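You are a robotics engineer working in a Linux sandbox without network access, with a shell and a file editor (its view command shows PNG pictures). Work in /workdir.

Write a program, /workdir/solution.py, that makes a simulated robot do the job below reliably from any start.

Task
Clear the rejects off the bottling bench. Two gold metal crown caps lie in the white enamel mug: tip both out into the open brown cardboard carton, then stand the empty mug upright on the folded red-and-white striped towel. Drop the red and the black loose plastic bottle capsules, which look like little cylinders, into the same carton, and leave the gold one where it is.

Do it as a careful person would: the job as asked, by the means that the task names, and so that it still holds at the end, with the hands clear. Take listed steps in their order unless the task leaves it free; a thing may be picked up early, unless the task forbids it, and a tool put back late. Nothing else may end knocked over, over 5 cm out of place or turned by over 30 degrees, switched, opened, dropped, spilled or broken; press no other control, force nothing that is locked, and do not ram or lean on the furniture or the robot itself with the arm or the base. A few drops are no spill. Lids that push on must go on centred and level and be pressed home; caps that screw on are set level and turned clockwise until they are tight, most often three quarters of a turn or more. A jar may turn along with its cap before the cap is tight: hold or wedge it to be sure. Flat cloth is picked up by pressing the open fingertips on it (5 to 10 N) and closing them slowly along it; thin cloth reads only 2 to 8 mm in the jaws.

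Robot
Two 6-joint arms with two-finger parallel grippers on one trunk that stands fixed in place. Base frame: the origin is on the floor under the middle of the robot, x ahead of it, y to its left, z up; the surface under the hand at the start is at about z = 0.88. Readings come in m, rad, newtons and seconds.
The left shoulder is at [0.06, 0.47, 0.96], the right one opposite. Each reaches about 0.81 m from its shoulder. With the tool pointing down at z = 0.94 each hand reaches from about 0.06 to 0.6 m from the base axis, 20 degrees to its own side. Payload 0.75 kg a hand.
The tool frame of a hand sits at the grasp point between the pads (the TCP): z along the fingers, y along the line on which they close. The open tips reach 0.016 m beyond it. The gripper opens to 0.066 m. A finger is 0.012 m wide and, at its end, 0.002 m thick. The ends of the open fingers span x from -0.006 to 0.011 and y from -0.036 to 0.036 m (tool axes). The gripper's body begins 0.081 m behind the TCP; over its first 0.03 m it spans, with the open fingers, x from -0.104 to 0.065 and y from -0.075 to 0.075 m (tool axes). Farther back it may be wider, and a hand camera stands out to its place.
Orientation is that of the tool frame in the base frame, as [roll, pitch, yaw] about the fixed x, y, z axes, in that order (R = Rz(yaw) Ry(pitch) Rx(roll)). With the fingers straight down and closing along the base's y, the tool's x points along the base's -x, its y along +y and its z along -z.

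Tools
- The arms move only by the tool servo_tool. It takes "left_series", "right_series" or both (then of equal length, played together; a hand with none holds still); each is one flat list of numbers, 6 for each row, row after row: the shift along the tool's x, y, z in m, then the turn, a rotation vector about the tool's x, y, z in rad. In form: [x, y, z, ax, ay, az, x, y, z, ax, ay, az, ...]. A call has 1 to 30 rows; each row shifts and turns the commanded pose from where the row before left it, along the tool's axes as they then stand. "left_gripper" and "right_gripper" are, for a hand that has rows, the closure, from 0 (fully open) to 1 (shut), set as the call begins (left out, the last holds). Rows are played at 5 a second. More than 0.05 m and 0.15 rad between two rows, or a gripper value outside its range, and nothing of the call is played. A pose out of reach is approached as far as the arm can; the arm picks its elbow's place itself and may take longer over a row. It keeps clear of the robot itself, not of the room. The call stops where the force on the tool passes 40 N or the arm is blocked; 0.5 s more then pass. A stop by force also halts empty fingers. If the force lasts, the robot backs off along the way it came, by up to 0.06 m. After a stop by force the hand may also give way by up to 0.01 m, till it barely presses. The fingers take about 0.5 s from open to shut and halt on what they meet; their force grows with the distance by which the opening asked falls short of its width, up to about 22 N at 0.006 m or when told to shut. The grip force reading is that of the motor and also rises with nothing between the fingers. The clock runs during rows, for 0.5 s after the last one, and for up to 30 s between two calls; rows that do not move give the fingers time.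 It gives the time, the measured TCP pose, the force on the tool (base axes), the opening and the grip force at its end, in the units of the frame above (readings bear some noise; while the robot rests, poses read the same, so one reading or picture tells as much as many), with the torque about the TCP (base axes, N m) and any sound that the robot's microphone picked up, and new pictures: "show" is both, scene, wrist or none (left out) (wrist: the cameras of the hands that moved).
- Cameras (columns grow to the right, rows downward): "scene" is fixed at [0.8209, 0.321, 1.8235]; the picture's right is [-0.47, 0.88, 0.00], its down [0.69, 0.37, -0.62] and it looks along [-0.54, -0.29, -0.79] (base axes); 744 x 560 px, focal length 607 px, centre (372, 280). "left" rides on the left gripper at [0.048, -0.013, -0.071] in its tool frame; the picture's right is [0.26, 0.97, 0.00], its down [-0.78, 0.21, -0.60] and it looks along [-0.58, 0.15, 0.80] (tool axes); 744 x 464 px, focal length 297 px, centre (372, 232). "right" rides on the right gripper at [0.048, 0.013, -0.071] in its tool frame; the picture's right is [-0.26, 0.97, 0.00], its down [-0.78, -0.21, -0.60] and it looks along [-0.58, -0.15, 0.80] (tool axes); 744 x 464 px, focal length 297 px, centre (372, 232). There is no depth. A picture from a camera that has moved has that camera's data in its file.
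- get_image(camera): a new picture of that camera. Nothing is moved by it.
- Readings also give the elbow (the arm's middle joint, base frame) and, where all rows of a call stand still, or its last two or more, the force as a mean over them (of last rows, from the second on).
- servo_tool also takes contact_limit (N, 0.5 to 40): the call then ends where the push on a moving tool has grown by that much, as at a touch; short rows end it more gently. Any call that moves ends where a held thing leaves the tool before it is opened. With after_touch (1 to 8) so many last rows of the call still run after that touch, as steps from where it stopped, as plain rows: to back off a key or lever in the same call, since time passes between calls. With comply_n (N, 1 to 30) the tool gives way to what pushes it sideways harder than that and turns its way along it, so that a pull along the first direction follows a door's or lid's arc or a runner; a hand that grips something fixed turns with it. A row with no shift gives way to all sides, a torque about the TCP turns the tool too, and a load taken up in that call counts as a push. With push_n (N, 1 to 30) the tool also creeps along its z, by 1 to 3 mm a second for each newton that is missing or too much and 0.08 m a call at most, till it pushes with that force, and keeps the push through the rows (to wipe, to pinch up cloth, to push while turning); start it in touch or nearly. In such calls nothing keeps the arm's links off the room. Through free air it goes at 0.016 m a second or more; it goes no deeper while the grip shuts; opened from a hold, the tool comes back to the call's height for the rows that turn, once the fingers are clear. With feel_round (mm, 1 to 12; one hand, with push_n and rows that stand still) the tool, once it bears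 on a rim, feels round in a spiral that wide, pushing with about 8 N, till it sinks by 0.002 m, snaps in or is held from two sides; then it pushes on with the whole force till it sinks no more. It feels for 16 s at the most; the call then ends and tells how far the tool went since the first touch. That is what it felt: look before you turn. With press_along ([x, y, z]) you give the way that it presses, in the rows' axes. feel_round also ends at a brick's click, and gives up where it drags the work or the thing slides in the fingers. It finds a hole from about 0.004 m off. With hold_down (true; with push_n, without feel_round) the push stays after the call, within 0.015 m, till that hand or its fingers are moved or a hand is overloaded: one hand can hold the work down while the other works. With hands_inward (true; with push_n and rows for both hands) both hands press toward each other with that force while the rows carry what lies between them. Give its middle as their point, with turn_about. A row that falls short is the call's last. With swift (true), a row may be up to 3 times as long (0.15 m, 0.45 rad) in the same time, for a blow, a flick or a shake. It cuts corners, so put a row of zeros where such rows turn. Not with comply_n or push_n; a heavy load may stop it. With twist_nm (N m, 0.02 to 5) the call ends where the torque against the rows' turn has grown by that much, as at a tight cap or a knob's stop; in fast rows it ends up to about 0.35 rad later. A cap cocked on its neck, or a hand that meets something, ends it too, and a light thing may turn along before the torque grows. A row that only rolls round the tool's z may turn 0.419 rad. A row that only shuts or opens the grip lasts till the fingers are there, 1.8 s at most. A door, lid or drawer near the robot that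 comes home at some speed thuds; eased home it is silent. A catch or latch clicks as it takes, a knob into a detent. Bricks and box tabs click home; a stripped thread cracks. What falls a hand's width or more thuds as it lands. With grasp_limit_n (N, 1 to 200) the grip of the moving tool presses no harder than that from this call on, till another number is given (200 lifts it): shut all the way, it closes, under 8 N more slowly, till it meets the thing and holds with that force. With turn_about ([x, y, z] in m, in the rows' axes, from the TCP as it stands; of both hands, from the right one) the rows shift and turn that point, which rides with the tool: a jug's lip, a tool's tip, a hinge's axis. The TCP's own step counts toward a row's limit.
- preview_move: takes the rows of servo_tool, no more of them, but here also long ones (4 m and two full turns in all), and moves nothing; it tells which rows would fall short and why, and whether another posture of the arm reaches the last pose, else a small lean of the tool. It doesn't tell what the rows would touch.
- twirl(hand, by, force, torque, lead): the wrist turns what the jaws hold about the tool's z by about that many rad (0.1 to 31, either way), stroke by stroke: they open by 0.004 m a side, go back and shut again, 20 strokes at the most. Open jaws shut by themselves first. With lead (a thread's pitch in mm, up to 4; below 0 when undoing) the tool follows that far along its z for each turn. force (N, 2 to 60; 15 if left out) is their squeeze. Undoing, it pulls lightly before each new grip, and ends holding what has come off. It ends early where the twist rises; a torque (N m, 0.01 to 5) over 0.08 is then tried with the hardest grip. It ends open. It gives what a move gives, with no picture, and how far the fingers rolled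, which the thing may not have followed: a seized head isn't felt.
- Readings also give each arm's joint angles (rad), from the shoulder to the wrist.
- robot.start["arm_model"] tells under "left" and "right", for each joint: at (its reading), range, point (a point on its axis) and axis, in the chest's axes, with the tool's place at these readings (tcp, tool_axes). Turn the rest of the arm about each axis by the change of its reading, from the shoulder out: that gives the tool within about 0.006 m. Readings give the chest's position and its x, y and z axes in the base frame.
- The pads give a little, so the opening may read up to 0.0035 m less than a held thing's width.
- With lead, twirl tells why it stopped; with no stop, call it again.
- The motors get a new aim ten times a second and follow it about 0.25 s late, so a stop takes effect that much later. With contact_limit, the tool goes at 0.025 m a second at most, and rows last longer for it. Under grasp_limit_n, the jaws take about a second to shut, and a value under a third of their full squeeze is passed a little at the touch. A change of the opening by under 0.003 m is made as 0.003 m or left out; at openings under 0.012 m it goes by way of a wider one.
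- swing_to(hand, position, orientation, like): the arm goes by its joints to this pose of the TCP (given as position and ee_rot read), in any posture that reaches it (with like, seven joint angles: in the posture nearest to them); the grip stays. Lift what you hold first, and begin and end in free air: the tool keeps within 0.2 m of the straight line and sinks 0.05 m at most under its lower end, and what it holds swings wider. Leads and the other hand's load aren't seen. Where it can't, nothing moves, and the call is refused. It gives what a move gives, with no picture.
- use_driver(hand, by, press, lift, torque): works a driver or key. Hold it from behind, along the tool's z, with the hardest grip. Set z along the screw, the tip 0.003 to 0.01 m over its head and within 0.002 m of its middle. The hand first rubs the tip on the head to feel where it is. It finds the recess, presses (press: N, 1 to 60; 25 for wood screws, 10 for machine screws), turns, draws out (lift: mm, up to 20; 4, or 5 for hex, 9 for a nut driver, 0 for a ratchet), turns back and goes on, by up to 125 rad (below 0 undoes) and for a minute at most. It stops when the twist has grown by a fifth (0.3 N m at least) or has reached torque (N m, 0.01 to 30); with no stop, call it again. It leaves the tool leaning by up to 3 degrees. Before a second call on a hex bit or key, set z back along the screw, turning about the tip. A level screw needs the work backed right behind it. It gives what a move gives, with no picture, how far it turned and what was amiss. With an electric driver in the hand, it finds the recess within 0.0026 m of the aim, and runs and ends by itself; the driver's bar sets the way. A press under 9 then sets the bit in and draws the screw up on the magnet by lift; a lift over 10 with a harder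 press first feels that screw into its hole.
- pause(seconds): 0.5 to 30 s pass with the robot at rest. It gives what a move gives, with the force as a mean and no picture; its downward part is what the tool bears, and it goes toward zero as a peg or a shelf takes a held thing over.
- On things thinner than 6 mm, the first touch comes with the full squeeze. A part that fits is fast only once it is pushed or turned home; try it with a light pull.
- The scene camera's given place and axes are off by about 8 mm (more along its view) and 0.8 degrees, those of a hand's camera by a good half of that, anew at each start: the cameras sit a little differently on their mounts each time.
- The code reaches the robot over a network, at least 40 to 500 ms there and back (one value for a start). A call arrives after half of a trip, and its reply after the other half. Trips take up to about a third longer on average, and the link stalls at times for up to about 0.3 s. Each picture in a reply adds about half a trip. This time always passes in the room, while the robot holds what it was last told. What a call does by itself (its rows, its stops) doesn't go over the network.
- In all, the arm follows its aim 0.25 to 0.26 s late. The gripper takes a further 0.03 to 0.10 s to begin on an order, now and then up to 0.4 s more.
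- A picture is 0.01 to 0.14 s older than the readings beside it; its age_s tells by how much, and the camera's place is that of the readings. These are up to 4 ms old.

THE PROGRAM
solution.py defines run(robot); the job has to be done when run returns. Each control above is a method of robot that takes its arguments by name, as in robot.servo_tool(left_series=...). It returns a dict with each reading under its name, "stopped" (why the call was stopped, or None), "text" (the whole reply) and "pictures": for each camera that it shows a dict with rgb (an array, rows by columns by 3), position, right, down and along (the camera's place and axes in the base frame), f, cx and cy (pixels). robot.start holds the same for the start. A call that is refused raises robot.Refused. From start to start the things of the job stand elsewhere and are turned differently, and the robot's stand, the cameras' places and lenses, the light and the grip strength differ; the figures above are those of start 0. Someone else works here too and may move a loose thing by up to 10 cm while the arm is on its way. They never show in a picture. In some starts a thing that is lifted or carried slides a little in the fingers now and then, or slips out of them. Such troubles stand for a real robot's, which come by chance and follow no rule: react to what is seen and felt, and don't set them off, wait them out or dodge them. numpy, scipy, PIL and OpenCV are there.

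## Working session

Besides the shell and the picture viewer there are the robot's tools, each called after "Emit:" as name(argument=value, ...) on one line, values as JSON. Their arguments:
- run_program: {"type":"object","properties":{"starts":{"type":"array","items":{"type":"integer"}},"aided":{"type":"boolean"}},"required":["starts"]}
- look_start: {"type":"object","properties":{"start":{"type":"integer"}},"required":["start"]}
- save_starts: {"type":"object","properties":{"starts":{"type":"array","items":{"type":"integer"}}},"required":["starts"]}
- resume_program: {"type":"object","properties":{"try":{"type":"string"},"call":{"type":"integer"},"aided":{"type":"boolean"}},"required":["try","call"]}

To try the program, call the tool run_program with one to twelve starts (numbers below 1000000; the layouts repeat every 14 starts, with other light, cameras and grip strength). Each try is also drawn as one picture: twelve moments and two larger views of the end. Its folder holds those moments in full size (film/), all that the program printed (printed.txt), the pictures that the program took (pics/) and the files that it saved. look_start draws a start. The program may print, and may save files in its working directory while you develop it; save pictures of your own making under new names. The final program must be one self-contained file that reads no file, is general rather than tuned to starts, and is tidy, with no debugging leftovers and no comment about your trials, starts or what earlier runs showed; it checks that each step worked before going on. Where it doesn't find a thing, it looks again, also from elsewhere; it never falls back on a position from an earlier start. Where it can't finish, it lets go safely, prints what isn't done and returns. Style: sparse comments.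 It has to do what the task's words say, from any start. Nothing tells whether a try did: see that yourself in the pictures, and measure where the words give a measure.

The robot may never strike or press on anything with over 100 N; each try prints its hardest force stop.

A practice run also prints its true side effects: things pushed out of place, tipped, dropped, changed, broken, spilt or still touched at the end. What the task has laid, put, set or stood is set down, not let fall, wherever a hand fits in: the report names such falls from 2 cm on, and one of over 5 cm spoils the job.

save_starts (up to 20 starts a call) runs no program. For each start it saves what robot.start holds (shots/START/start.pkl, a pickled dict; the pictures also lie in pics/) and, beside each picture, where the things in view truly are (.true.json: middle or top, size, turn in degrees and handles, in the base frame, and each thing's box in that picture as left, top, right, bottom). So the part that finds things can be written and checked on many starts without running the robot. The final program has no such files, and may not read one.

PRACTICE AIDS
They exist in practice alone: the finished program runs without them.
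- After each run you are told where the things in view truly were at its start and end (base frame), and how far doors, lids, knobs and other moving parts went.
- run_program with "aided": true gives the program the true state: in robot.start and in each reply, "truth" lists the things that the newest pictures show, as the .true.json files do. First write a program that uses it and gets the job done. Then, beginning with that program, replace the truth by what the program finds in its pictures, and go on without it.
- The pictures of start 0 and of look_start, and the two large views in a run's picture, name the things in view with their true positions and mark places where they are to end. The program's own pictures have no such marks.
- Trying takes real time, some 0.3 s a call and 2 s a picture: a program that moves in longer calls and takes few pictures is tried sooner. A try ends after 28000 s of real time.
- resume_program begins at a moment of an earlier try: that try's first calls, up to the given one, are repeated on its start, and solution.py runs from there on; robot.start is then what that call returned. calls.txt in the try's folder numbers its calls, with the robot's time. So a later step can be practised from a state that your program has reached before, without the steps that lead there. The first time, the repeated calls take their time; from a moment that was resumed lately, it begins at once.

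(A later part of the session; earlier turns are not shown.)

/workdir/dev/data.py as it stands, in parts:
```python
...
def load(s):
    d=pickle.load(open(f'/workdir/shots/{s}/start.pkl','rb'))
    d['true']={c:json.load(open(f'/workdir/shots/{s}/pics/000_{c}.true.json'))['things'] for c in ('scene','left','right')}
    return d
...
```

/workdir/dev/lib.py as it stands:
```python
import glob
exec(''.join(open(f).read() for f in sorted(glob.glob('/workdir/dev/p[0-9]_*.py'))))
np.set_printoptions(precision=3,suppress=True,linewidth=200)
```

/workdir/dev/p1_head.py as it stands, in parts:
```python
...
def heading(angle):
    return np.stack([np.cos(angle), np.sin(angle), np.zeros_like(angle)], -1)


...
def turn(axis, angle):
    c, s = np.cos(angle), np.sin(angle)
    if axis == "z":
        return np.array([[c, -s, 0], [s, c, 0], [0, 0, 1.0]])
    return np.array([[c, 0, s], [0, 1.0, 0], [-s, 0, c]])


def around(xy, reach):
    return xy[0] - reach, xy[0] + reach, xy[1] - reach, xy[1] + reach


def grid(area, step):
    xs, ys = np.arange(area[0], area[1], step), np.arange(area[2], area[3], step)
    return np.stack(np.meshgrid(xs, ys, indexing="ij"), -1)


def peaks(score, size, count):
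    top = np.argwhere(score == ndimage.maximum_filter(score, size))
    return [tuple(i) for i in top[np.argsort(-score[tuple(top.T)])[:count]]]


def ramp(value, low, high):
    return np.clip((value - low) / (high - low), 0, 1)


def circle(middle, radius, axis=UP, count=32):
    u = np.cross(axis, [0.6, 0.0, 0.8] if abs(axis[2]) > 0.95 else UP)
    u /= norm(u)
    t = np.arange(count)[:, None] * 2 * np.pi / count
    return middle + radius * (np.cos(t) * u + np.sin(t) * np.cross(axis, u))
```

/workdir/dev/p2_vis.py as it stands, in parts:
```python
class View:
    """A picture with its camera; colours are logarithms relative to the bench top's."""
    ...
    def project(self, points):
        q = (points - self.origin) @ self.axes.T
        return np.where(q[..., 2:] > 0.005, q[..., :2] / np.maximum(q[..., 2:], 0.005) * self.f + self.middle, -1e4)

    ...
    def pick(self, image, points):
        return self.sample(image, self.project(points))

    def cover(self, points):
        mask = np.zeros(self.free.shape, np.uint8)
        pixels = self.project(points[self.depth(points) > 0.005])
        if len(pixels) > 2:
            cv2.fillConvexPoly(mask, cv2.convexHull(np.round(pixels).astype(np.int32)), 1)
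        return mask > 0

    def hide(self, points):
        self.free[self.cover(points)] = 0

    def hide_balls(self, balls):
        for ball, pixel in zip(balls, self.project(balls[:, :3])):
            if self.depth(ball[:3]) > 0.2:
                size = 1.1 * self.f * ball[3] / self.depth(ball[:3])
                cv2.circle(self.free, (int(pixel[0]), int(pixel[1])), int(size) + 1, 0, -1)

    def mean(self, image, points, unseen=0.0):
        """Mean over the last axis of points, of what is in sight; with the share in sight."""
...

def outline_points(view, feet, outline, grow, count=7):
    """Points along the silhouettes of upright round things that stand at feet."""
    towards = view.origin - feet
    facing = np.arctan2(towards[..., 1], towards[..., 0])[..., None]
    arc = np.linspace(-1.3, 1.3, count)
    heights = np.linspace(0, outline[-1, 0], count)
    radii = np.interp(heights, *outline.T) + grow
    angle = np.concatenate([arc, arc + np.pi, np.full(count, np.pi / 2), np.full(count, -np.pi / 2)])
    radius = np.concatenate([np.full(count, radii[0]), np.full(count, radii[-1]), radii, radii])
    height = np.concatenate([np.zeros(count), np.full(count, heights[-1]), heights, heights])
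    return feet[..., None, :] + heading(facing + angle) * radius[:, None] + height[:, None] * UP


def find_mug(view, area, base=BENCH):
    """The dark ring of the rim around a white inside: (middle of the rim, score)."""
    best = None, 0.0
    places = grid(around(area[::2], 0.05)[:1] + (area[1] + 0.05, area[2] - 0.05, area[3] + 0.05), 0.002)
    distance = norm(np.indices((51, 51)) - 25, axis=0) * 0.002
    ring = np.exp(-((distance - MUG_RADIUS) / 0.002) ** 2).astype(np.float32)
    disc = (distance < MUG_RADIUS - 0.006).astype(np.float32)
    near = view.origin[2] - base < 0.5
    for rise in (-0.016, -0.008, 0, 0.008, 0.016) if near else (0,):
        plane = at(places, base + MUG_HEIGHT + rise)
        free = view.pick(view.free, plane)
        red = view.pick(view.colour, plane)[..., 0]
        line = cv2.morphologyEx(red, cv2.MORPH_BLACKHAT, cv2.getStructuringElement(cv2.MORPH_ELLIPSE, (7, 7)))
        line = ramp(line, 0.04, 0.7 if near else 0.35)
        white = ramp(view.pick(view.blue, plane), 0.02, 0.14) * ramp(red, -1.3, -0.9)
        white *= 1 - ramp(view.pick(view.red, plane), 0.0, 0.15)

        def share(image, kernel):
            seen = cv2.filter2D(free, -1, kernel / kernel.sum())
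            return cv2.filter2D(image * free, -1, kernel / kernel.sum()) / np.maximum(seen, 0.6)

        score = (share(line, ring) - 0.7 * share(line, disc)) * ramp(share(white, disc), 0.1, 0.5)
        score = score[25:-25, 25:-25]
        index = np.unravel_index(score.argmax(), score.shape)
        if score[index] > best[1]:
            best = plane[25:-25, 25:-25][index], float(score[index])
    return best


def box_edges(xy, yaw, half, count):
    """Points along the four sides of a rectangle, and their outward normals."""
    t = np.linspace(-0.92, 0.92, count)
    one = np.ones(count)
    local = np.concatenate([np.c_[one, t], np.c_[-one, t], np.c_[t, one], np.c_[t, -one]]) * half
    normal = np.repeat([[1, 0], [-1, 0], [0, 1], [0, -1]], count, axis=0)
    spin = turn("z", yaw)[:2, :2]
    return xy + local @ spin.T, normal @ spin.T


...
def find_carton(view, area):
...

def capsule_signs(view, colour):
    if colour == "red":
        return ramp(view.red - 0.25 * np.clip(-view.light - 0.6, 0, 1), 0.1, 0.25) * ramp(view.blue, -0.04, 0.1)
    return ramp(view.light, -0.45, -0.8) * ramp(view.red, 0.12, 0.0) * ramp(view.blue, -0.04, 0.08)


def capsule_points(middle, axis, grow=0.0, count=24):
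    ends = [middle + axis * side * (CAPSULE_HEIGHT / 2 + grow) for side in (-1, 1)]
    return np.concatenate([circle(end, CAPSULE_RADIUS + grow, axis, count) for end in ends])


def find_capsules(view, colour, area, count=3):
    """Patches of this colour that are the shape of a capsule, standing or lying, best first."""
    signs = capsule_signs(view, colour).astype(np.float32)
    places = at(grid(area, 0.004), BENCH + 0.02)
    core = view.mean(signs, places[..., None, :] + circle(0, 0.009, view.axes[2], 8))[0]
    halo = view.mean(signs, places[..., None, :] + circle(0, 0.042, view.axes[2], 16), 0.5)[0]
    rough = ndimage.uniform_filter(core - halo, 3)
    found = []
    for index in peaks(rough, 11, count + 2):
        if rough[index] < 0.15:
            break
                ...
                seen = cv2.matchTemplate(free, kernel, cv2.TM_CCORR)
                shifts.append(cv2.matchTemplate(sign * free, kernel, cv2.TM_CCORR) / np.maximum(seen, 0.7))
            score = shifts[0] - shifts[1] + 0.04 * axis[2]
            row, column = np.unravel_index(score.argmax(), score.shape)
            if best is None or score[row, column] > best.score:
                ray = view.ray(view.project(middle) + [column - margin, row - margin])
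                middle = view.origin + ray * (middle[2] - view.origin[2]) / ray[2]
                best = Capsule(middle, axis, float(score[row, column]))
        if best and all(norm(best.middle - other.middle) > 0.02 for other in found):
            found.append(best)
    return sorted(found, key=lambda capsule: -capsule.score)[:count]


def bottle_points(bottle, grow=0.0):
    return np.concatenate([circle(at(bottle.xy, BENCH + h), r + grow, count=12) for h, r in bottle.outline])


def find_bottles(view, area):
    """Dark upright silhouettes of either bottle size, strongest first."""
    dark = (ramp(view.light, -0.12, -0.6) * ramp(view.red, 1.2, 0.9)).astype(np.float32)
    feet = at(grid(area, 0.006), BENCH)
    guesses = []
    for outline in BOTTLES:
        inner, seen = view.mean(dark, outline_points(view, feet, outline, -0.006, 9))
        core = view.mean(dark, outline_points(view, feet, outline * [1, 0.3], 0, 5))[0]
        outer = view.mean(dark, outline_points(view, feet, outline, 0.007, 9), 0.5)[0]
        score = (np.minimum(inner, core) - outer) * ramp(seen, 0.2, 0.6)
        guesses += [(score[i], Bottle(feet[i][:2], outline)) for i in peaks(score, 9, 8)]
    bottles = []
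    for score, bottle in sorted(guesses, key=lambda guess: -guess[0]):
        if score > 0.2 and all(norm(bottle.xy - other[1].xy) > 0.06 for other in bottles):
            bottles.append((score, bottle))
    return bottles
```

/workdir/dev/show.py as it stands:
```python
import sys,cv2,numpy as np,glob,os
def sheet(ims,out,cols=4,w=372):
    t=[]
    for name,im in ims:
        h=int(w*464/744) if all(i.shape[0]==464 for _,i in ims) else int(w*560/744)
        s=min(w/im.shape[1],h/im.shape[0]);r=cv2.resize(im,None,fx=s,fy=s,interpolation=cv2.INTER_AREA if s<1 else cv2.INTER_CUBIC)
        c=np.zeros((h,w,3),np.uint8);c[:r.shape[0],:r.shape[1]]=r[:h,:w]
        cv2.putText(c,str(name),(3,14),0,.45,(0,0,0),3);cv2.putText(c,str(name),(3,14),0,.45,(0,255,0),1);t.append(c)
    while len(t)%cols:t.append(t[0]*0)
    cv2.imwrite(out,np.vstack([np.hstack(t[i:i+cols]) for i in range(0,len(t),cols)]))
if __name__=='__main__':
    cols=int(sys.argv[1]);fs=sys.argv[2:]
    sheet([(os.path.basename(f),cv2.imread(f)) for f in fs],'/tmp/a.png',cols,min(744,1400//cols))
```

View /tmp/a.png

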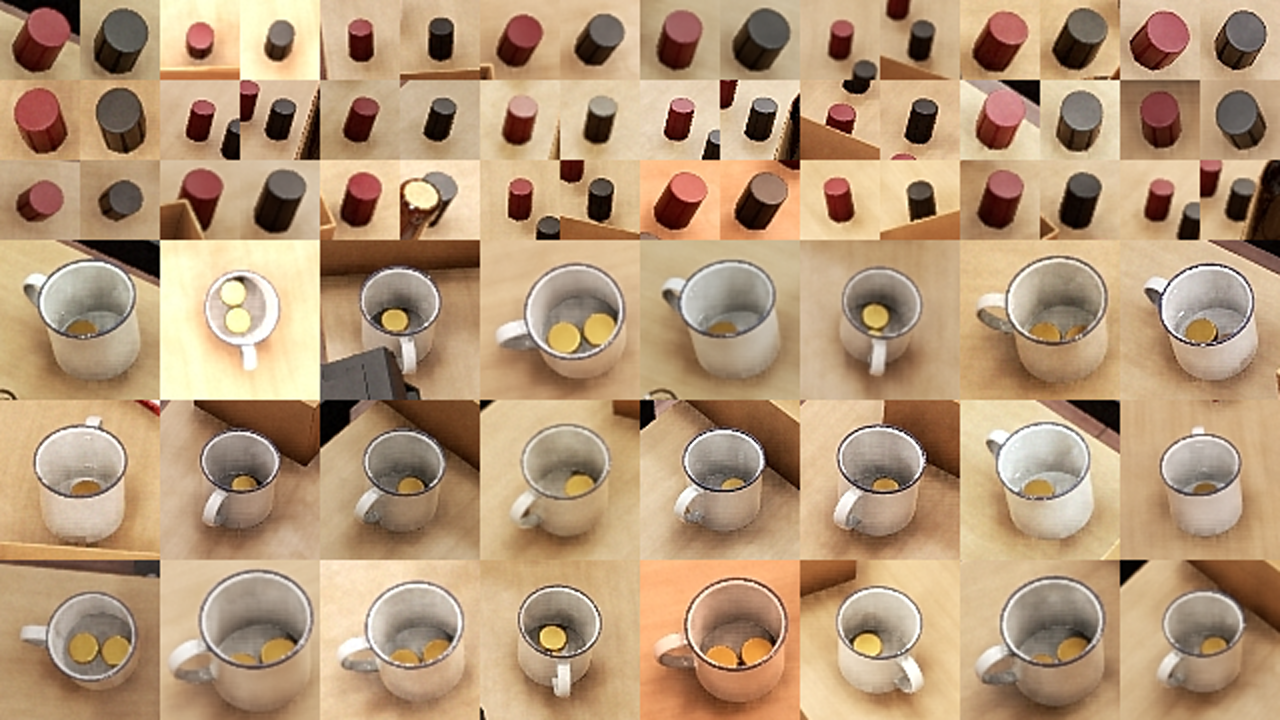

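```bash
cd /workdir; cat > dev/p3_kin.py <<'E'
def hand_balls(opening):
    """The hand as balls (x, y, z, radius) in the tool frame."""
    finger = ((0.011, 0.002, 0.006), (0.0, 0.003, 0.008), (-0.014, 0.005, 0.011), (-0.03, 0.008, 0.015),
              (-0.048, 0.013, 0.02), (-0.068, 0.018, 0.025))
    balls = [(0.002, side * (opening / 2 + y), z, r) for side in (-1, 1) for z, y, r in finger]
    balls += [(x, y, -0.102, 0.021) for y in np.linspace(-0.085, 0.085, 7) for x in (-0.01, 0.01)]
    balls += [(-0.085, 0, -0.112, 0.033), (-0.045, 0, -0.115, 0.024), (0.052, 0, -0.078, 0.024)]
    balls += [(0, 0, -0.13, 0.04), (0, 0, -0.165, 0.04), (0, 0, -0.2, 0.042)]
    return np.array(balls)


def placed(balls, position, axes):
    return np.c_[position + balls[:, :3] @ axes.T, balls[:, 3]]


class Linkage:
    """The arm's geometry. A pose is (x, y, z, slew, lean, roll): the tool leans from straight
    down towards the heading that lies slew off the arm's own plane, then rolls about its z."""

    def __init__(self, start, side):
        model = start["arm_model"][side]
        points = np.array(model["point"]) + start["chest position"]
        self.shoulder = points[1]
        upper, fore = points[3] - points[1], points[5] - points[3]
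        self.upper, self.fore = norm(upper), norm(fore)
        self.hand = norm(np.array(model["tcp"]) - model["point"][5])
        self.slope_range = np.arctan2(upper[0], upper[2]) + np.array(model["range"][1]) - model["at"][1]
        self.bend_range, self.roll_range = model["range"][5], model["range"][6]

    def bearing(self, point):
        return np.arctan2(point[1] - self.shoulder[1], point[0] - self.shoulder[0])

    def axes(self, pose):
        return turn("z", self.bearing(pose) + pose[3]) @ turn("y", np.pi - pose[4]) @ turn("z", pose[5])

    def elbow(self, wrist):
        line = wrist - self.shoulder
        length = norm(line)
        along = (length ** 2 + self.upper ** 2 - self.fore ** 2) / (2 * length)
        lift = UP - line * line[2] / length ** 2
        return self.shoulder + line * along / length + lift / norm(lift) * np.sqrt(max(self.upper ** 2 - along ** 2, 0))

    def reaches(self, pose):
        axes = self.axes(pose)
        wrist = pose[:3] - axes[:, 2] * self.hand
        out = heading(self.bearing(pose))
        if not 0.14 < norm(wrist - self.shoulder) < self.upper + self.fore - 0.022 or (wrist - self.shoulder) @ out < 0.06:
            return False
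        elbow = self.elbow(wrist)
        slope = np.arctan2((elbow - self.shoulder) @ out, elbow[2] - self.shoulder[2])
        bend = np.arccos(np.clip((wrist - elbow) @ axes[:, 2] / self.fore, -1, 1))
        return (self.slope_range[0] < slope < self.slope_range[1] - 0.08 and bend < self.bend_range[1] - 0.08
                and (bend > 0.5 or pose[3] == 0))

    def balls(self, position, axes, tool):
        wrist = position - axes[:, 2] * self.hand
        elbow = self.elbow(wrist)
        links = np.concatenate([np.linspace(wrist, elbow, 8)[1:], np.linspace(elbow, self.shoulder, 8)[1:]])
        return np.concatenate([placed(tool, position, axes), np.c_[links, np.full(len(links), 0.042)]])


E
python3 - <<'E'
import re
s=open('/workdir/dev/p2_vis.py').read()
a=s.index('def find_mug');b=s.index('def box_edges')
s=s[:a]+'''def enamel(view):
    return np.float32(ramp(view.blue, 0.0, 0.1) * ramp(view.light, -1.0, -0.7) * ramp(view.red, 0.14, 0.04))


def find_mug(view, area, base=BENCH):
    """The dark ring of the rim around a white inside: (middle of the rim, score)."""
    step, pad = 0.002, 28
    places = grid(np.add(area, np.array([-1, 1, -1, 1]) * pad * step), step)
    spokes = heading(np.arange(40) * np.pi / 20)[:, :2]
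    close = view.origin[2] - base < 0.5
    white = enamel(view)
    best = None, 0.0

    def shifted(image, offset):
        i, j = np.round(offset / step).astype(int) + pad
        return image[i:i + image.shape[0] - 2 * pad, j:j + image.shape[1] - 2 * pad]

    for rise in (-0.016, -0.008, 0, 0.008, 0.016) if close else (0,):
        plane = at(places, base + MUG_HEIGHT + rise)
        free, shade, pale = (view.pick(image, plane) for image in (view.free, view.colour, white))
        darkest, lightest = ndimage.minimum_filter(shade[..., 0], 3), ndimage.maximum_filter(shade[..., 0], 2)
        ring = inside = seen = 0
        for spoke in spokes:
            rim, weight = shifted(darkest, spoke * MUG_RADIUS), shifted(free, spoke * MUG_RADIUS)
            inner, outer = (ramp(shifted(lightest, spoke * (MUG_RADIUS + d)) - rim, 0.04, 0.5 if close else 0.22)
                            for d in (-0.005, 0.006))
            ring = ring + weight * inner * (0.4 + 0.6 * outer)
            inside = inside + weight * shifted(pale, spoke * (MUG_RADIUS - 0.008))
            seen = seen + weight
        score = ring * inside / np.maximum(seen, 0.6 * len(spokes)) ** 2
        index = np.unravel_index(score.argmax(), score.shape)
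        if score[index] > best[1]:
            best = shifted(plane, np.zeros(2))[index], float(score[index])
    return best


'''+s[b:]
a=s.index('def capsule_signs');b=s.index('def capsule_points')
s=s[:a]+'''def capsule_signs(view, colour):
    """Where the picture has the colour of the capsule's lit top, and of any part of it."""
    if colour == "red":
        top, side = ramp(view.red, 0.14, 0.28), ramp(view.red, 0.5, 0.65)
    else:
        top = ramp(view.light, -0.1, -0.3) * ramp(view.red, 0.14, 0.05)
        side = ramp(view.light, -1.0, -1.5) * ramp(view.red, 0.6, 0.45)
    top = top * ramp(view.blue, 0.0, 0.1)
    return np.float32(top), np.float32(np.maximum(top, side))


'''+s[b:]
s=s.replace('signs = capsule_signs(view, colour).astype(np.float32)','top, signs = capsule_signs(view, colour)')
s=s.replace('''        if best and all(''','''        if best:
            body = view.cover(capsule_points(best.middle, best.axis)) & (view.free > 0)
            best = best._replace(score=best.score * ramp(top[body].sum() / max(body.sum(), 1), 0.02, 0.15))
        if best and all(''')
open('/workdir/dev/p2_vis.py','w').write(s)
E
cat > dev/t_scene.py <<'E'
import sys,time;sys.path.insert(0,'/workdir/dev')
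from lib import *;from data import *
def scene(d):
    v=View(d['pictures']['scene'])
    for side in ('left','right'):
        k=Linkage(d,side);v.hide_balls(k.balls(np.array(d[side+'_position']),Rotation.from_euler('xyz',d[side+'_ee_rot']).as_matrix(),hand_balls(.066)))
    return v
def true_bottles(s):
    m=np.array(get(s,'enamel mug')[0]['centre'][:2])
    return m+np.array([[.175,.415],[.19,.745],[.19,-.005],[.19,.095]])
if __name__=='__main__':
  np.set_printoptions(precision=0)
  for s in STARTS[int(sys.argv[1]):int(sys.argv[2])]:
    d=load(s);v=scene(d)
    mug=np.array(get(s,'enamel mug')[0]['centre'][:2])+[0,.016];C=get(s,'empty waste carton')[0];T=get(s,'folded tea towel')[0]
    caps=np.array(sorted(c['centre'][:2] for c in get(s,'shrink capsule')))[:2]
    m,ms=find_mug(v,(.24,.66,-.6,.2))
    c=find_carton(v,(.24,.66,-.3,.4));e=c.xy-C["centre"][:2]
    out=f'{s:3d} e{e*1000} mug {norm(m[:2]-mug-e)*1000:.0f} {ms:.2f}'
    v.hide(np.concatenate([at(box_edges(c.xy,c.yaw,CARTON_HALF+.003,4)[0],z) for z in (BENCH,CARTON_TOP)]))
    B=find_bottles(v,(.3,.78,-.45,.75));TB=true_bottles(s)
    out+=' B '+' '.join(f'{norm(TB-b.xy+e,axis=1).argmin()}{"" if b.outline is BOTTLES[0] else "s"}:{norm(TB-b.xy+e,axis=1).min()*1000:.0f}/{sc*100:.0f}' for sc,b in B)
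    for sc,b in B: v.hide(bottle_points(b,.002))
    for col in ('red','black'):
        f=find_capsules(v,col,(.24,.66,0,.7))
        out+=f' {col[0]} '+' '.join(f'[{norm(caps-k.middle[:2]+e,axis=1).min()*1000:.0f} {k.score*100:.0f}{"" if k.axis[2] else "L"}]' for k in f[:2])
    print(out)
E
python3 dev/t_scene.py 0 20 > /tmp/o1 & python3 dev/t_scene.py 20 40 > /tmp/o2; wait; cat /tmp/o1 /tmp/o2
```

```text
  0 e[-18.   3.] mug 3 0.64 B 2s:1/81 0:7/59 3s:1/58 0s:84/39 3:59/32 2s:173/29 3:95/27 3:78/25 r [2 88] b [273 17]
  1 e[22.  9.] mug 7 0.28 B 2s:4/79 1s:6/66 3s:2/64 0s:228/58 0:4/55 0s:124/40 1s:260/32 0:156/31 2s:313/29 1:97/28 r [225 31] [330 29L] b [276 23] [387 0]
  2 e[13.  6.] mug 8 0.41 B 2s:4/82 0:10/56 1s:3/53 0s:85/52 0s:258/47 0:99/42 3s:230/42 3:274/38 3s:11/36 3:209/35 3:106/34 r [140 21] [89 20] b 
  3 e[ 1. -3.] mug 2 0.44 B 2s:3/78 0s:145/60 1s:7/59 0:5/57 3s:3/50 1:152/40 0:84/34 0:82/30 0s:180/30 2s:266/29 r  b [261 34L] [281 33]
  4 e[ -2. -15.] mug 6 0.58 B 2s:2/80 3s:9/62 1s:22/57 0:2/52 2s:102/41 1s:104/41 0:143/40 2s:168/39 3:89/32 0:178/28 r [4 75] [231 12L] b [284 52] [258 27L]
  5 e[-11. -10.] mug 8 0.32 B 2s:3/74 0s:5/58 0s:66/50 1s:7/49 3s:10/43 0s:208/41 0s:207/36 1:137/33 2:187/33 r [241 15L] b 
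  6 e[-9.  3.] mug 5 0.53 B 2s:4/86 3s:4/69 0:6/57 0:130/49 0s:109/41 2:341/31 3:64/30 2s:268/30 2:206/29 2s:284/26 r  b [225 51] [406 33L]
  7 e[ 6. 33.] mug 1 0.73 B 2s:1/82 3s:7/65 0s:10/43 0s:181/36 0s:83/32 2s:261/31 0s:71/29 0:270/29 3:69/28 r [100 8] [84 0] b [147 58L] [174 47]
  8 e[12. 15.] mug 2 0.83 B 2s:6/71 0s:264/56 0:5/56 3:45/42 0s:200/40 0:140/34 2s:84/34 2s:206/33 3s:269/32 1:151/31 3:212/30 r [144 17] [150 13] b [241 0]
  9 e[  5. -11.] mug 11 0.47 B 2s:11/74 0s:9/54 0s:149/43 3:216/40 0s:80/39 3s:69/35 3s:12/34 2:190/31 1:7/30 3:149/29 2:56/29 1s:96/27 r [231 17] [178 13] b [15 76] [293 53]
 10 e[-1. 12.] mug 4 0.45 B 2s:2/59 0:5/59 1s:5/49 0s:168/47 0s:78/46 0s:136/42 3:94/42 2s:175/37 0:82/36 r  b [166 52] [193 26L]
 11 e[-3. -2.] mug 3 0.22 B 2s:3/82 1s:73/62 1s:5/62 3s:7/58 0:23/55 0s:52/53 0:145/38 2s:316/37 2s:262/33 0s:99/31 r  b [170 49] [380 31L]
 12 e[2. 6.] mug 6 0.55 B 0s:9/67 2s:6/65 1s:12/56 0s:89/50 3:52/37 1:148/31 1s:118/30 3:232/28 2s:186/27 r [13 69L] [190 9] b [11 75L] [207 54]
 13 e[-10.  -4.] mug 3 0.58 B 2:7/59 0:2/52 0s:162/51 2s:358/44 3:92/41 0s:99/41 3:162/35 3s:183/32 0s:187/30 3s:5/29 1:37/28 0:200/27 0:96/23 r  b [257 0] [340 0]
 14 e[-18.  -9.] mug 8 0.52 B 2s:9/75 3s:1/55 0:4/51 2s:176/36 0s:113/30 2s:90/29 3:92/28 r [6 78] b 
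 15 e[-23.  23.] mug 3 0.78 B 2s:7/71 0:12/58 3s:10/49 0s:193/41 2s:191/37 0s:226/35 3s:198/32 3:65/31 0:160/27 1:234/26 3:139/26 2:189/25 r [7 75] b 
 16 e[16. -3.] mug 6 0.48 B 2s:8/73 1:8/71 3s:9/69 0:12/46 0:161/40 0s:126/38 r  b [333 46L] [89 32L]
 17 e[22. -6.] mug 1 0.54 B 2s:2/87 3s:4/72 0:19/68 2:124/63 0s:80/52 0s:42/43 0:108/41 r [2 74] b [245 54] [168 31L]
 18 e[-13.  15.] mug 7 0.46 B 2s:8/89 0:5/70 1s:9/66 3s:6/61 2:114/60 2:151/56 2:124/43 0s:146/41 2:57/33 r  b [290 43] [157 26L]
 19 e[ 19. -21.] mug 6 0.56 B 2s:7/77 0s:6/59 1s:11/51 0s:78/48 2s:448/44 0s:216/43 3:228/39 3s:48/38 3:186/34 0:264/33 1:147/32 2:55/31 r [297 13] b [40 24]
 20 e[-30.  31.] mug 5 0.47 B 2s:9/84 0:11/65 3s:1/57 2s:211/52 2s:246/38 2s:218/35 r [12 65] b [8 78]
 21 e[-14.  -6.] mug 7 0.60 B 2s:4/90 0s:4/58 1s:4/55 0s:80/55 3s:13/54 2:65/47 1s:89/45 3s:63/44 0:95/40 1:175/38 r [9 71] b [7 70] [329 0]
 22 e[-1. -2.] mug 1 0.58 B 2s:3/88 1:8/78 3s:9/64 0:10/63 0:141/47 0s:125/46 1s:68/40 1:125/32 0s:87/31 r [8 43] b [282 53] [184 39]
 23 e[-3. -2.] mug 1 0.37 B 2s:5/69 0s:4/58 1s:2/52 0s:77/50 2s:169/41 3s:4/38 1s:119/32 0:78/31 r [8 66] b [4 82] [297 45]
 24 e[-10. -19.] mug 7 0.65 B 2s:4/93 1:8/63 0s:8/62 0s:62/53 1s:65/52 0s:241/52 2:66/51 0:122/48 3s:49/46 0:97/44 r  b [13 71]
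 25 e[ 9. -4.] mug 1 0.66 B 2s:2/72 0:11/59 0s:94/48 1s:12/44 3s:14/37 0:142/34 2s:315/32 1s:135/31 r [157 15] [158 7] b [150 55] [391 27L]
 26 e[-18.   5.] mug 6 0.48 B 2s:5/67 3s:7/57 1:9/56 0s:8/53 1s:66/39 0:75/33 2:184/32 1:178/30 1:146/29 r [7 65] [234 12L] b [11 72] [268 22L]
 27 e[ 8. 24.] mug 8 0.54 B 2s:9/90 3s:8/66 0:19/53 0s:126/40 0s:69/33 3:76/31 2s:263/28 2s:204/28 r  b [157 47] [172 30L]
 28 e[ 6. -7.] mug 7 0.48 B 2s:7/88 3s:7/68 1s:16/68 0:4/56 0s:112/28 1:148/28 2s:173/26 2s:235/23 r [5 90] b [132 44] [53 33L]
 29 e[ 2. 12.] mug 4 0.56 B 2s:2/87 3s:4/66 0:5/59 0s:142/50 1s:11/36 2s:188/29 0s:101/29 0:204/27 3:58/26 r  b [307 54] [264 40L]
 30 e[ 11. -10.] mug 4 0.47 B 2s:7/62 0:1/59 3s:14/58 3:127/58 0s:150/55 0s:163/55 1s:6/54 1s:56/44 r [213 16] [279 14] b [203 52] [159 25L]
 31 e[-8.  0.] mug 5 0.59 B 2s:4/76 0:97/51 0:18/49 3s:38/48 3s:176/45 2s:133/34 0:74/32 2:64/28 r  b [298 42L] [175 32L]
 32 e[ 3. 14.] mug 7 0.49 B 2s:1/85 3s:5/69 0:284/61 0:2/55 1s:50/53 0s:209/39 1s:188/34 r [267 18] [200 17] b [143 33] [210 29]
 33 e[ -2. -37.] mug 10 0.35 B 2s:18/63 0:9/56 0:161/46 0:77/45 3s:14/43 2:184/42 3s:216/41 3:166/39 0s:201/36 r  b 
 34 e[-1. 35.] mug 3 0.34 B 2s:7/69 3s:199/59 0:49/51 0:23/43 3:167/40 0s:136/39 2s:370/37 2:94/36 0s:260/35 2:185/34 r  b [317 0]
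 35 e[13.  8.] mug 2 0.42 B 2s:0/80 0s:127/57 0:7/56 3:174/44 1s:12/43 0s:106/43 0:98/33 3:84/33 1:73/33 2:62/30 2s:169/28 r  b [130 54] [363 4]
 36 e[ 7. -8.] mug 3 0.60 B 2s:4/72 0:6/59 1s:10/49 0s:181/48 0s:80/46 3s:14/45 0s:170/35 1s:55/34 3:99/33 0:179/28 2:125/28 r  b [249 55] [149 26L]
 37 e[  8. -31.] mug 15 0.49 B 2s:13/69 0s:6/53 0:175/49 0s:159/49 3s:15/41 1s:73/41 0s:61/41 2s:302/39 0:121/37 r [245 18] [258 18] b [215 0] [435 0]
 38 e[11.  3.] mug 4 0.48 B 2s:5/78 3s:16/67 1s:5/52 0:6/46 0s:101/40 1s:84/27 1s:271/26 2:298/23 r  b [2 73] [117 21L]
 39 e[ 13. -17.] mug 10 0.62 B 3s:21/68 2s:15/56 0:14/54 2s:81/48 1s:12/44 2s:75/42 r [4 82] [163 14] b [8 76] [153 52]
```

```bash
cd /workdir; cat > dev/t_bot.py <<'E'
import sys,time;sys.path.insert(0,'/workdir/dev')
from t_scene import *
tiles=[]
for s in [0,2,3,8,9,12,13,15,19,34,57,32]:
    d=load(s);v=scene(d);C=get(s,'empty waste carton')[0]
    c=find_carton(v,around(C['centre'],.06));e=c.xy-C["centre"][:2]
    for k,xy in enumerate(true_bottles(s)+e):
        f=at(xy,BENCH);t=v.origin-f;u=heading(np.arctan2(t[1],t[0])+np.pi/2)
        a,h=np.meshgrid(np.arange(-.055,.055,.001),np.arange(.33,-.06,-.001))
        im=v.pick(d['pictures']['scene']['rgb'],f+a[...,None]*u+h[...,None]*UP).copy()
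        for hh,r in BOTTLES[k//2]:
            for sg in(-1,1): cv2.circle(im,(int(55+sg*r*1000),int(330-hh*1000)),2,(0,255,255),-1)
        tiles.append(im)
A=np.vstack([np.hstack(tiles[i:i+16]) for i in range(0,48,16)])
cv2.imwrite('/tmp/a.png',cv2.resize(A[...,::-1],None,fx=.8,fy=.8,interpolation=cv2.INTER_AREA))
E
python3 dev/t_bot.py
```

```text
(no output)
```

View /tmp/a.png

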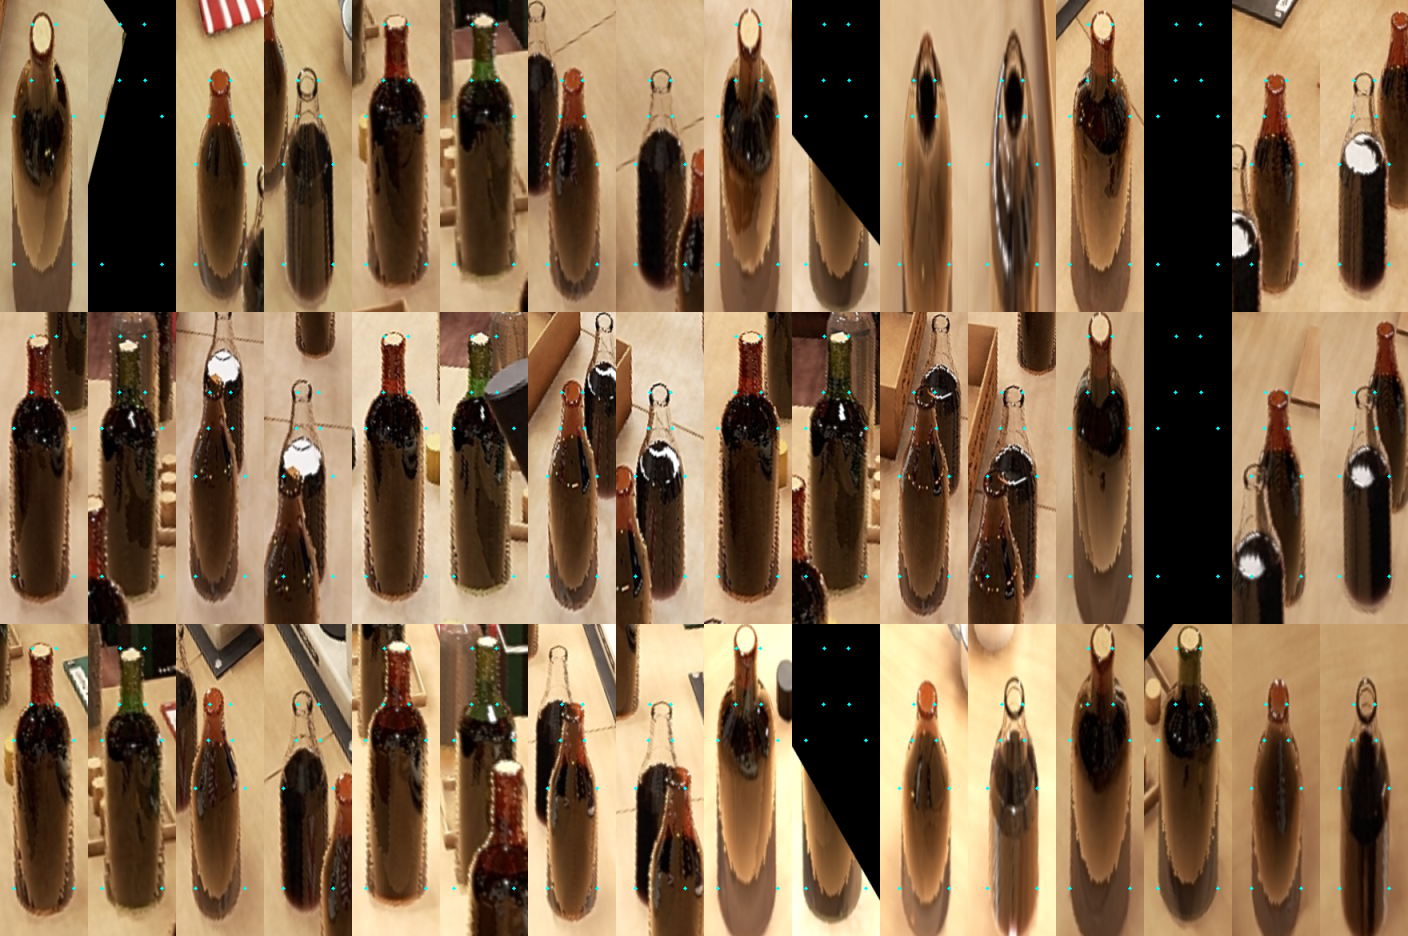

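```bash
cd /workdir; python3 - <<'E'
s=open('/workdir/dev/p2_vis.py').read()
a=s.index('def outline_points');b=s.index('def enamel')
s=s[:a]+s[b:]
a=s.index('def find_bottles')
s=s[:a]+'''def find_bottles(view, area):
    """Long, dark, brownish bodies with an edge on both sides and a foot on the bare bench."""
    glass = np.float32(ramp(view.light, -0.08, -0.4) * ramp(view.blue, 0.2, 0.05))
    places = at(grid(area, 0.004), BENCH)
    guesses = []
    for outline in BOTTLES:
        body, radius = outline[1]
        heights = np.linspace(0, body, 10)[:, None] * UP
        core, seen = view.mean(glass, places[..., None, :] + heights)
        likely = (core > 0.55) & (seen > 0.3)
        if not likely.any():
            continue
        feet = places[likely][:, None, :]
        facing = np.arctan2(view.origin[1] - feet[..., 1], view.origin[0] - feet[..., 0])
        arc = np.linspace(-1.2, 1.2, 10)
        parts = []
        for angle, lift in ((arc, 0), (np.pi / 2, heights), (-np.pi / 2, heights), (np.pi + arc, body * UP)):
            inner, outer = (feet + lift + heading(facing + angle) * (radius + d) for d in (-0.006, 0.005))
            seen = view.pick(view.free, outer)
            edge = ramp(view.pick(view.light, outer) - view.pick(view.light, inner), 0.04, 0.25)
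            if angle is arc:
                edge *= ramp(view.pick(view.light, outer), -0.6, -0.35)
            parts.append((edge * seen + 0.45 * (1 - seen)).mean(-1))
        foot, left, right, shoulder = parts
        score = np.zeros(likely.shape)
        score[likely] = core[likely] * np.sqrt(foot) * (left + right + np.minimum(left, right) + shoulder) / 4
        guesses += [(score[i] * (radius / 0.031) ** 0.5, Bottle(places[i][:2], outline)) for i in peaks(score, 9, 8)]
    bottles = []
    for score, bottle in sorted(guesses, key=lambda guess: -guess[0]):
        if score > 0.25 and all(norm(bottle.xy - other[1].xy) > 0.06 for other in bottles):
            bottles.append((score, bottle))
    return bottles


'''
open('/workdir/dev/p2_vis.py','w').write(s)
s=open('/workdir/dev/t_scene.py').read()
s=s.replace("for sc,b in B: v.hide","for sc,b in B:\n        if sc>.45: v.hide")
open('/workdir/dev/t_scene.py','w').write(s)
E
python3 dev/t_scene.py 0 20 > /tmp/o1 & python3 dev/t_scene.py 20 40 > /tmp/o2; wait; cat /tmp/o1 /tmp/o2 | sed 's/e\[[^]]*\] mug [0-9]* [0-9.]* //'
```

```text
  0 B 0:3/104 3s:7/98 2s:3/86 r [2 88] b [4 82] [273 17]
  1 B 0:5/102 3s:4/95 2s:0/84 1s:7/72 1s:70/42 1s:277/32 2:289/31 r [6 66] [330 29L] b [6 48] [299 36]
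  2 B 0:6/104 2s:6/92 1s:5/85 3s:7/65 0:64/46 0s:93/45 1s:93/34 r [4 72] [105 22] b [2 69]
  3 B 0:1/105 2s:5/97 3s:7/77 1s:14/65 3s:93/39 r [1 72] b [5 76] [261 34L]
  4 B 0:4/100 3s:6/98 2s:7/94 1s:52/50 1:136/26 r [4 75] [231 12L] b [5 80] [284 52]
  5 B 0:5/101 2s:7/98 1:4/90 3s:13/71 0s:65/42 1:68/39 1s:135/35 r [7 65] [241 15L] b [11 68]
  6 B 0:4/104 2s:7/96 3s:5/94 0s:79/36 2s:336/32 0s:170/29 r [2 80] [228 53] b [1 82] [225 51]
  7 B 3s:3/98 2s:5/87 0:2/81 r [3 81] [99 10] b [0 79] [174 47]
  8 B 0:4/103 3s:3/79 2s:2/70 r [3 83] [144 17] b [4 75] [241 0]
  9 B 0:7/104 2s:16/90 1:10/53 3s:24/43 2:190/39 0s:113/37 1:235/35 1:169/34 3s:213/33 r [6 69L] [230 17] b [5 71L] [293 53]
 10 B 0:2/102 1:13/98 2s:7/88 3s:2/49 2s:175/41 0s:91/38 1:129/34 r [1 71] b [10 74L] [166 52]
 11 B 1:10/98 2s:3/93 3s:5/92 0:6/68 0s:76/54 1s:76/47 2s:316/40 r [7 2] b [380 31L] [160 30L]
 12 B 0:16/103 1s:10/84 2s:10/81 3s:14/64 0:91/40 1s:156/33 1:111/31 r [13 69L] [190 9] b [11 75L] [207 54]
 13 B 0:5/100 2s:7/82 1:4/68 3s:1/55 1:63/37 0:70/32 r [25 57L] b [10 79L]
 14 B 0:1/100 3s:2/98 2s:12/74 r [6 78] b [3 73]
 15 B 0:10/105 3s:4/86 2s:9/65 0:223/38 2s:67/38 r [7 75] b [7 76] [117 35]
 16 B 3s:13/98 0:12/95 2s:9/93 1:12/80 1:59/35 2s:279/29 1:100/26 r [8 71] b [8 69] [89 32L]
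 17 B 2s:0/96 0:8/85 3s:0/77 2:130/63 2:128/46 0:86/39 3:140/32 0s:72/32 r [2 74] b [1 77] [245 54]
 18 B 0:5/108 2s:4/96 3s:5/95 2s:151/75 1:7/71 2:110/51 1:78/31 r [4 76] b [290 43] [157 26L]
 19 B 0:8/104 2s:12/91 1:4/89 3s:12/74 0:105/42 1s:238/42 1:139/32 1:66/31 1:455/28 r [3 68] [297 13] b [16 74]
 20 B 0:11/108 2s:10/85 2s:207/73 3s:8/43 2s:224/42 2s:167/33 r [12 65] b [8 78] [397 38L]
 21 B 3s:11/96 0:8/94 1:8/92 2s:12/86 0s:78/48 1:82/41 1:150/35 r [9 71] b [7 70]
 22 B 0:10/98 2s:3/98 3s:7/97 1s:9/86 3s:143/50 3s:134/49 1:66/36 0:71/34 2s:161/34 r [6 74] b [7 75] [282 53]
 23 B 1:15/99 0:2/93 2s:1/91 3s:8/60 0:100/41 2s:165/37 1s:152/37 1s:75/35 r [8 66] b [1 82] [297 45]
 24 B 0:7/99 1:14/98 3s:6/88 2s:16/71 0:68/47 0:95/43 1s:103/41 2:49/36 r [4 75] b [13 71]
 25 B 0:8/104 1:18/99 2s:4/90 3s:11/72 0s:112/38 1:113/37 r [7 76] [157 15] b [13 73L] [150 55]
 26 B 0:5/101 2s:7/98 1:8/89 3s:13/63 0s:76/44 1:107/40 2:182/27 r [7 65] [234 12L] b [11 72] [268 22L]
 27 B 2s:7/97 3s:3/93 0:4/92 r [3 81] b [8 83] [157 47]
 28 B 0:5/104 3s:12/95 2s:4/94 1:12/75 1s:79/25 r [5 90] b [132 44] [53 33L]
 29 B 0:5/104 3s:4/93 2s:4/93 1s:9/51 0s:101/35 r [2 82] b [307 54] [264 40L]
 30 B 0:3/107 1:0/97 2s:2/92 3s:7/64 1:98/40 0:65/36 r [6 70] [213 16] b [5 69] [203 52]
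 31 B 3s:3/79 2s:6/79 0s:41/71 0:172/38 r [3 82] b [4 82] [298 42L]
 32 B 0:0/107 1:13/92 3s:5/91 2s:1/88 1:91/37 2:357/26 r [2 75] [267 18] b [5 78] [143 33]
 33 B 0:6/106 2s:16/85 3s:19/56 2s:185/51 1:162/48 1:9/48 0:103/44 1:226/39 r [7 66] b [12 67]
 34 B 0:11/96 2s:10/75 3s:5/52 1:19/49 0:96/46 1:79/39 r [25 73L] b [5 67] [378 0]
 35 B 0:12/100 1:23/97 2s:4/89 1:92/40 0s:118/35 3s:9/34 1:152/30 3:178/27 r [18 72L] b [2 74] [130 54]
 36 B 1:9/102 0:7/101 2s:5/91 3s:9/68 1:73/43 2:248/42 0s:105/37 1s:146/35 r [4 74] b [249 55] [6 52]
 37 B 0:5/101 2s:6/97 1s:21/66 3s:9/58 1s:63/50 0:77/40 r [5 69] [245 18] b [8 71] [434 0]
 38 B 3s:5/94 2s:4/92 0:5/91 1:7/71 r [4 66] b [2 73] [299 59L]
 39 B 3s:11/96 0:9/96 2s:82/70 1s:18/58 2:41/44 2s:140/31 3s:134/30 r [5 79] [163 14] b [8 76] [153 52]
```

```bash
cd /workdir; cat > dev/t_tip.py <<'E'
import sys,time;sys.path.insert(0,'/workdir/dev')
from lib import *;from data import *
res={'left':[],'right':[]};tiles=[]
for s in STARTS:
    d=load(s)
    for side in res:
        v=View(d['pictures'][side]);p=np.array(d[side+'_position']);R=Rotation.from_euler('xyz',d[side+'_ee_rot']).as_matrix()
        dark=(v.light<-1.0).astype(np.uint8)
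        dark=cv2.morphologyEx(dark,cv2.MORPH_OPEN,np.ones((3,3),np.uint8))
        n,lab=cv2.connectedComponents(dark)
        row=[]
        for sg in(-1,1):
            e=v.project(p+R@[.006,sg*.034,.016]);b=v.project(p+R@[.01,sg*.04,-.01]).astype(int)
            ids=lab[b[1]-10:b[1]+10,b[0]-10:b[0]+10].ravel();ids=ids[ids>0]
            if not len(ids): row.append([np.nan]*3);continue
            ys,xs=np.nonzero(lab==np.bincount(ids).argmax());P=np.c_[xs,ys];P=P[norm(P-e,axis=1)<55]
            near=(sg>0)==(side=='right')
            dr=np.array([-sg*.6,-.8]) if near else np.array([-sg*.4,-.92])
            t=P[(P@dr).argmax()]
            r=R.T@v.ray(t);o=R.T@(v.origin-p);row.append(o+r*(.016-o[2])/r[2])
            if s<10: tiles.append(cv2.circle(d['pictures'][side]['rgb'].copy(),tuple(int(x) for x in t),2,(0,255,0),-1)[int(e[1])-60:int(e[1])+60,int(e[0])-60:int(e[0])+60])
        res[side].append(row)
for side in res:
    A=np.array(res[side])*1000;print(side,np.nanmedian(A,0).round(2),np.nanmean(A,0).round(2),np.nanstd(A,0).round(2),np.nanmax(abs(A-np.nanmean(A,0)),0), 'sep',np.nanstd(A[:,1]-A[:,0],0))
cv2.imwrite('/tmp/a.png',np.vstack([np.hstack(tiles[i:i+8]) for i in range(0,40,8)])[...,::-1])
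E
python3 dev/t_tip.py
```

```text
left [[  8.41 -33.92  16.  ]
 [  7.95  33.15  16.  ]] [[  8.43 -34.02  16.  ]
 [  7.9   32.7   16.  ]] [[3.12 3.2  0.  ]
 [2.96 3.61 0.  ]] [[10.334 11.188  0.   ]
 [ 8.14  10.396  0.   ]] sep [0.844 3.568 0.   ]
right [[  7.55 -34.26  16.  ]
 [  8.    32.83  16.  ]] [[  7.53 -34.08  16.  ]
 [  8.16  32.9   16.  ]] [[3.12 3.38 0.  ]
 [3.25 4.18 0.  ]] [[ 8.402  8.354  0.   ]
 [ 8.403 14.984  0.   ]] sep [1.171 3.839 0.   ]
```

View /tmp/a.png

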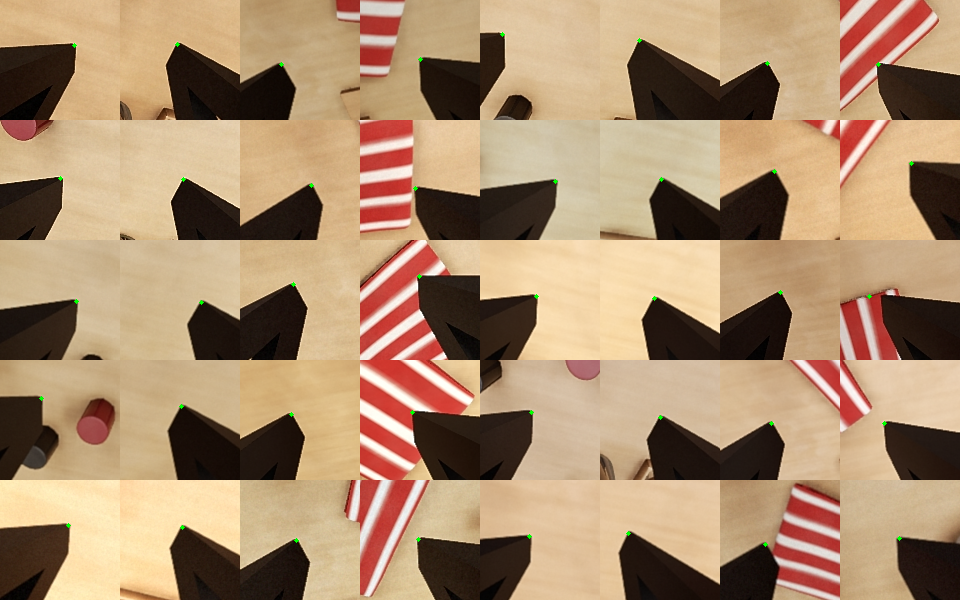

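```bash
cd /workdir; cat > dev/t_fing.py <<'E'
import sys,time;sys.path.insert(0,'/workdir/dev')
from lib import *;from data import *
from scipy.optimize import minimize
items=[]
for s in STARTS[:14]:
    d=load(s)
    for side in ('left','right'):
        v=View(d['pictures'][side]);p=np.array(d[side+'_position']);R=Rotation.from_euler('xyz',d[side+'_ee_rot']).as_matrix()
        dark=cv2.morphologyEx((v.colour[...,0]<-1.0).astype(np.uint8),cv2.MORPH_OPEN,np.ones((3,3),np.uint8))
        n,lab=cv2.connectedComponents(dark);T=[]
        for sg in(-1,1):
            e=v.project(p+R@[.008,sg*.034,.016]);b=v.project(p+R@[.01,sg*.04,-.01]).astype(int)
            ids=lab[b[1]-10:b[1]+10,b[0]-10:b[0]+10].ravel();ids=ids[ids>0]
            ys,xs=np.nonzero(lab==np.bincount(ids).argmax());P=np.c_[xs,ys];P=P[norm(P-e,axis=1)<55]
            near=(sg>0)==(side=='right');dr=np.array([-sg*.6,-.8]) if near else np.array([-sg*.4,-.92])
            T.append(P[(P@dr).argmax()]+dr*.7)
        tips=p+np.array([[.008,-.0335,.016],[.008,.0335,.016]])@R.T
        r=least_squares(lambda o:(v.project(tips-o)-T).ravel(),np.zeros(3),x_scale=.001)
        v.origin+=r.x
        if abs(r.fun).max()<2.5: items.append((v,p,R,dark>0,d['pictures'][side]['rgb']))
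print(len(items))
def pts(a,sg):
    a=a/1000
    P=np.array([[.008,0.0005,.016],[a[0],0.0005,.016],[a[1],a[2],.016],[a[3],a[4],-.05],[a[5],a[6],-.05],[a[7],a[8],-.05],[a[9],a[10],-.05]])
    P[:,1]=sg*(P[:,1]+.033);return P
def cost(a):
    c=0
    for v,p,R,dark,_ in items:
        m=v.cover(p+pts(a,1)@R.T)|v.cover(p+pts(a,-1)@R.T)
        c+=(m^dark)[110:290,150:600].sum()
    return c/len(items)
a=np.array([-3,8,2,25,2,-20,2,22,25,-20,25.]);best=cost(a)
for st in (4,2,1,.5):
    for it in range(6):
        ch=0
        for i in range(len(a)):
            for sg in(-1,1):
                b=a.copy();b[i]+=sg*st;c=cost(b)
                if c<best-1:a,best,ch=b,c,1
        if not ch:break
print(a,best)
tiles=[]
for v,p,R,dark,rgb in items[:6]:
    im=rgb[...,::-1].copy();im=(255*(im/255.)**.6).astype(np.uint8)
    for sg in(-1,1): cv2.drawContours(im,cv2.findContours(v.cover(p+pts(a,sg)@R.T).astype(np.uint8),0,2)[0],-1,(0,255,0),1)
    tiles.append(('',im))
from show import sheet;sheet(tiles,'/tmp/a.png',3,470)
E
python3 dev/t_fing.py
```

```text
28
[ -2.    4.    2.   25.    2.  -16.5   3.   22.   30.  -20.   25. ] 861.3571428571429
```

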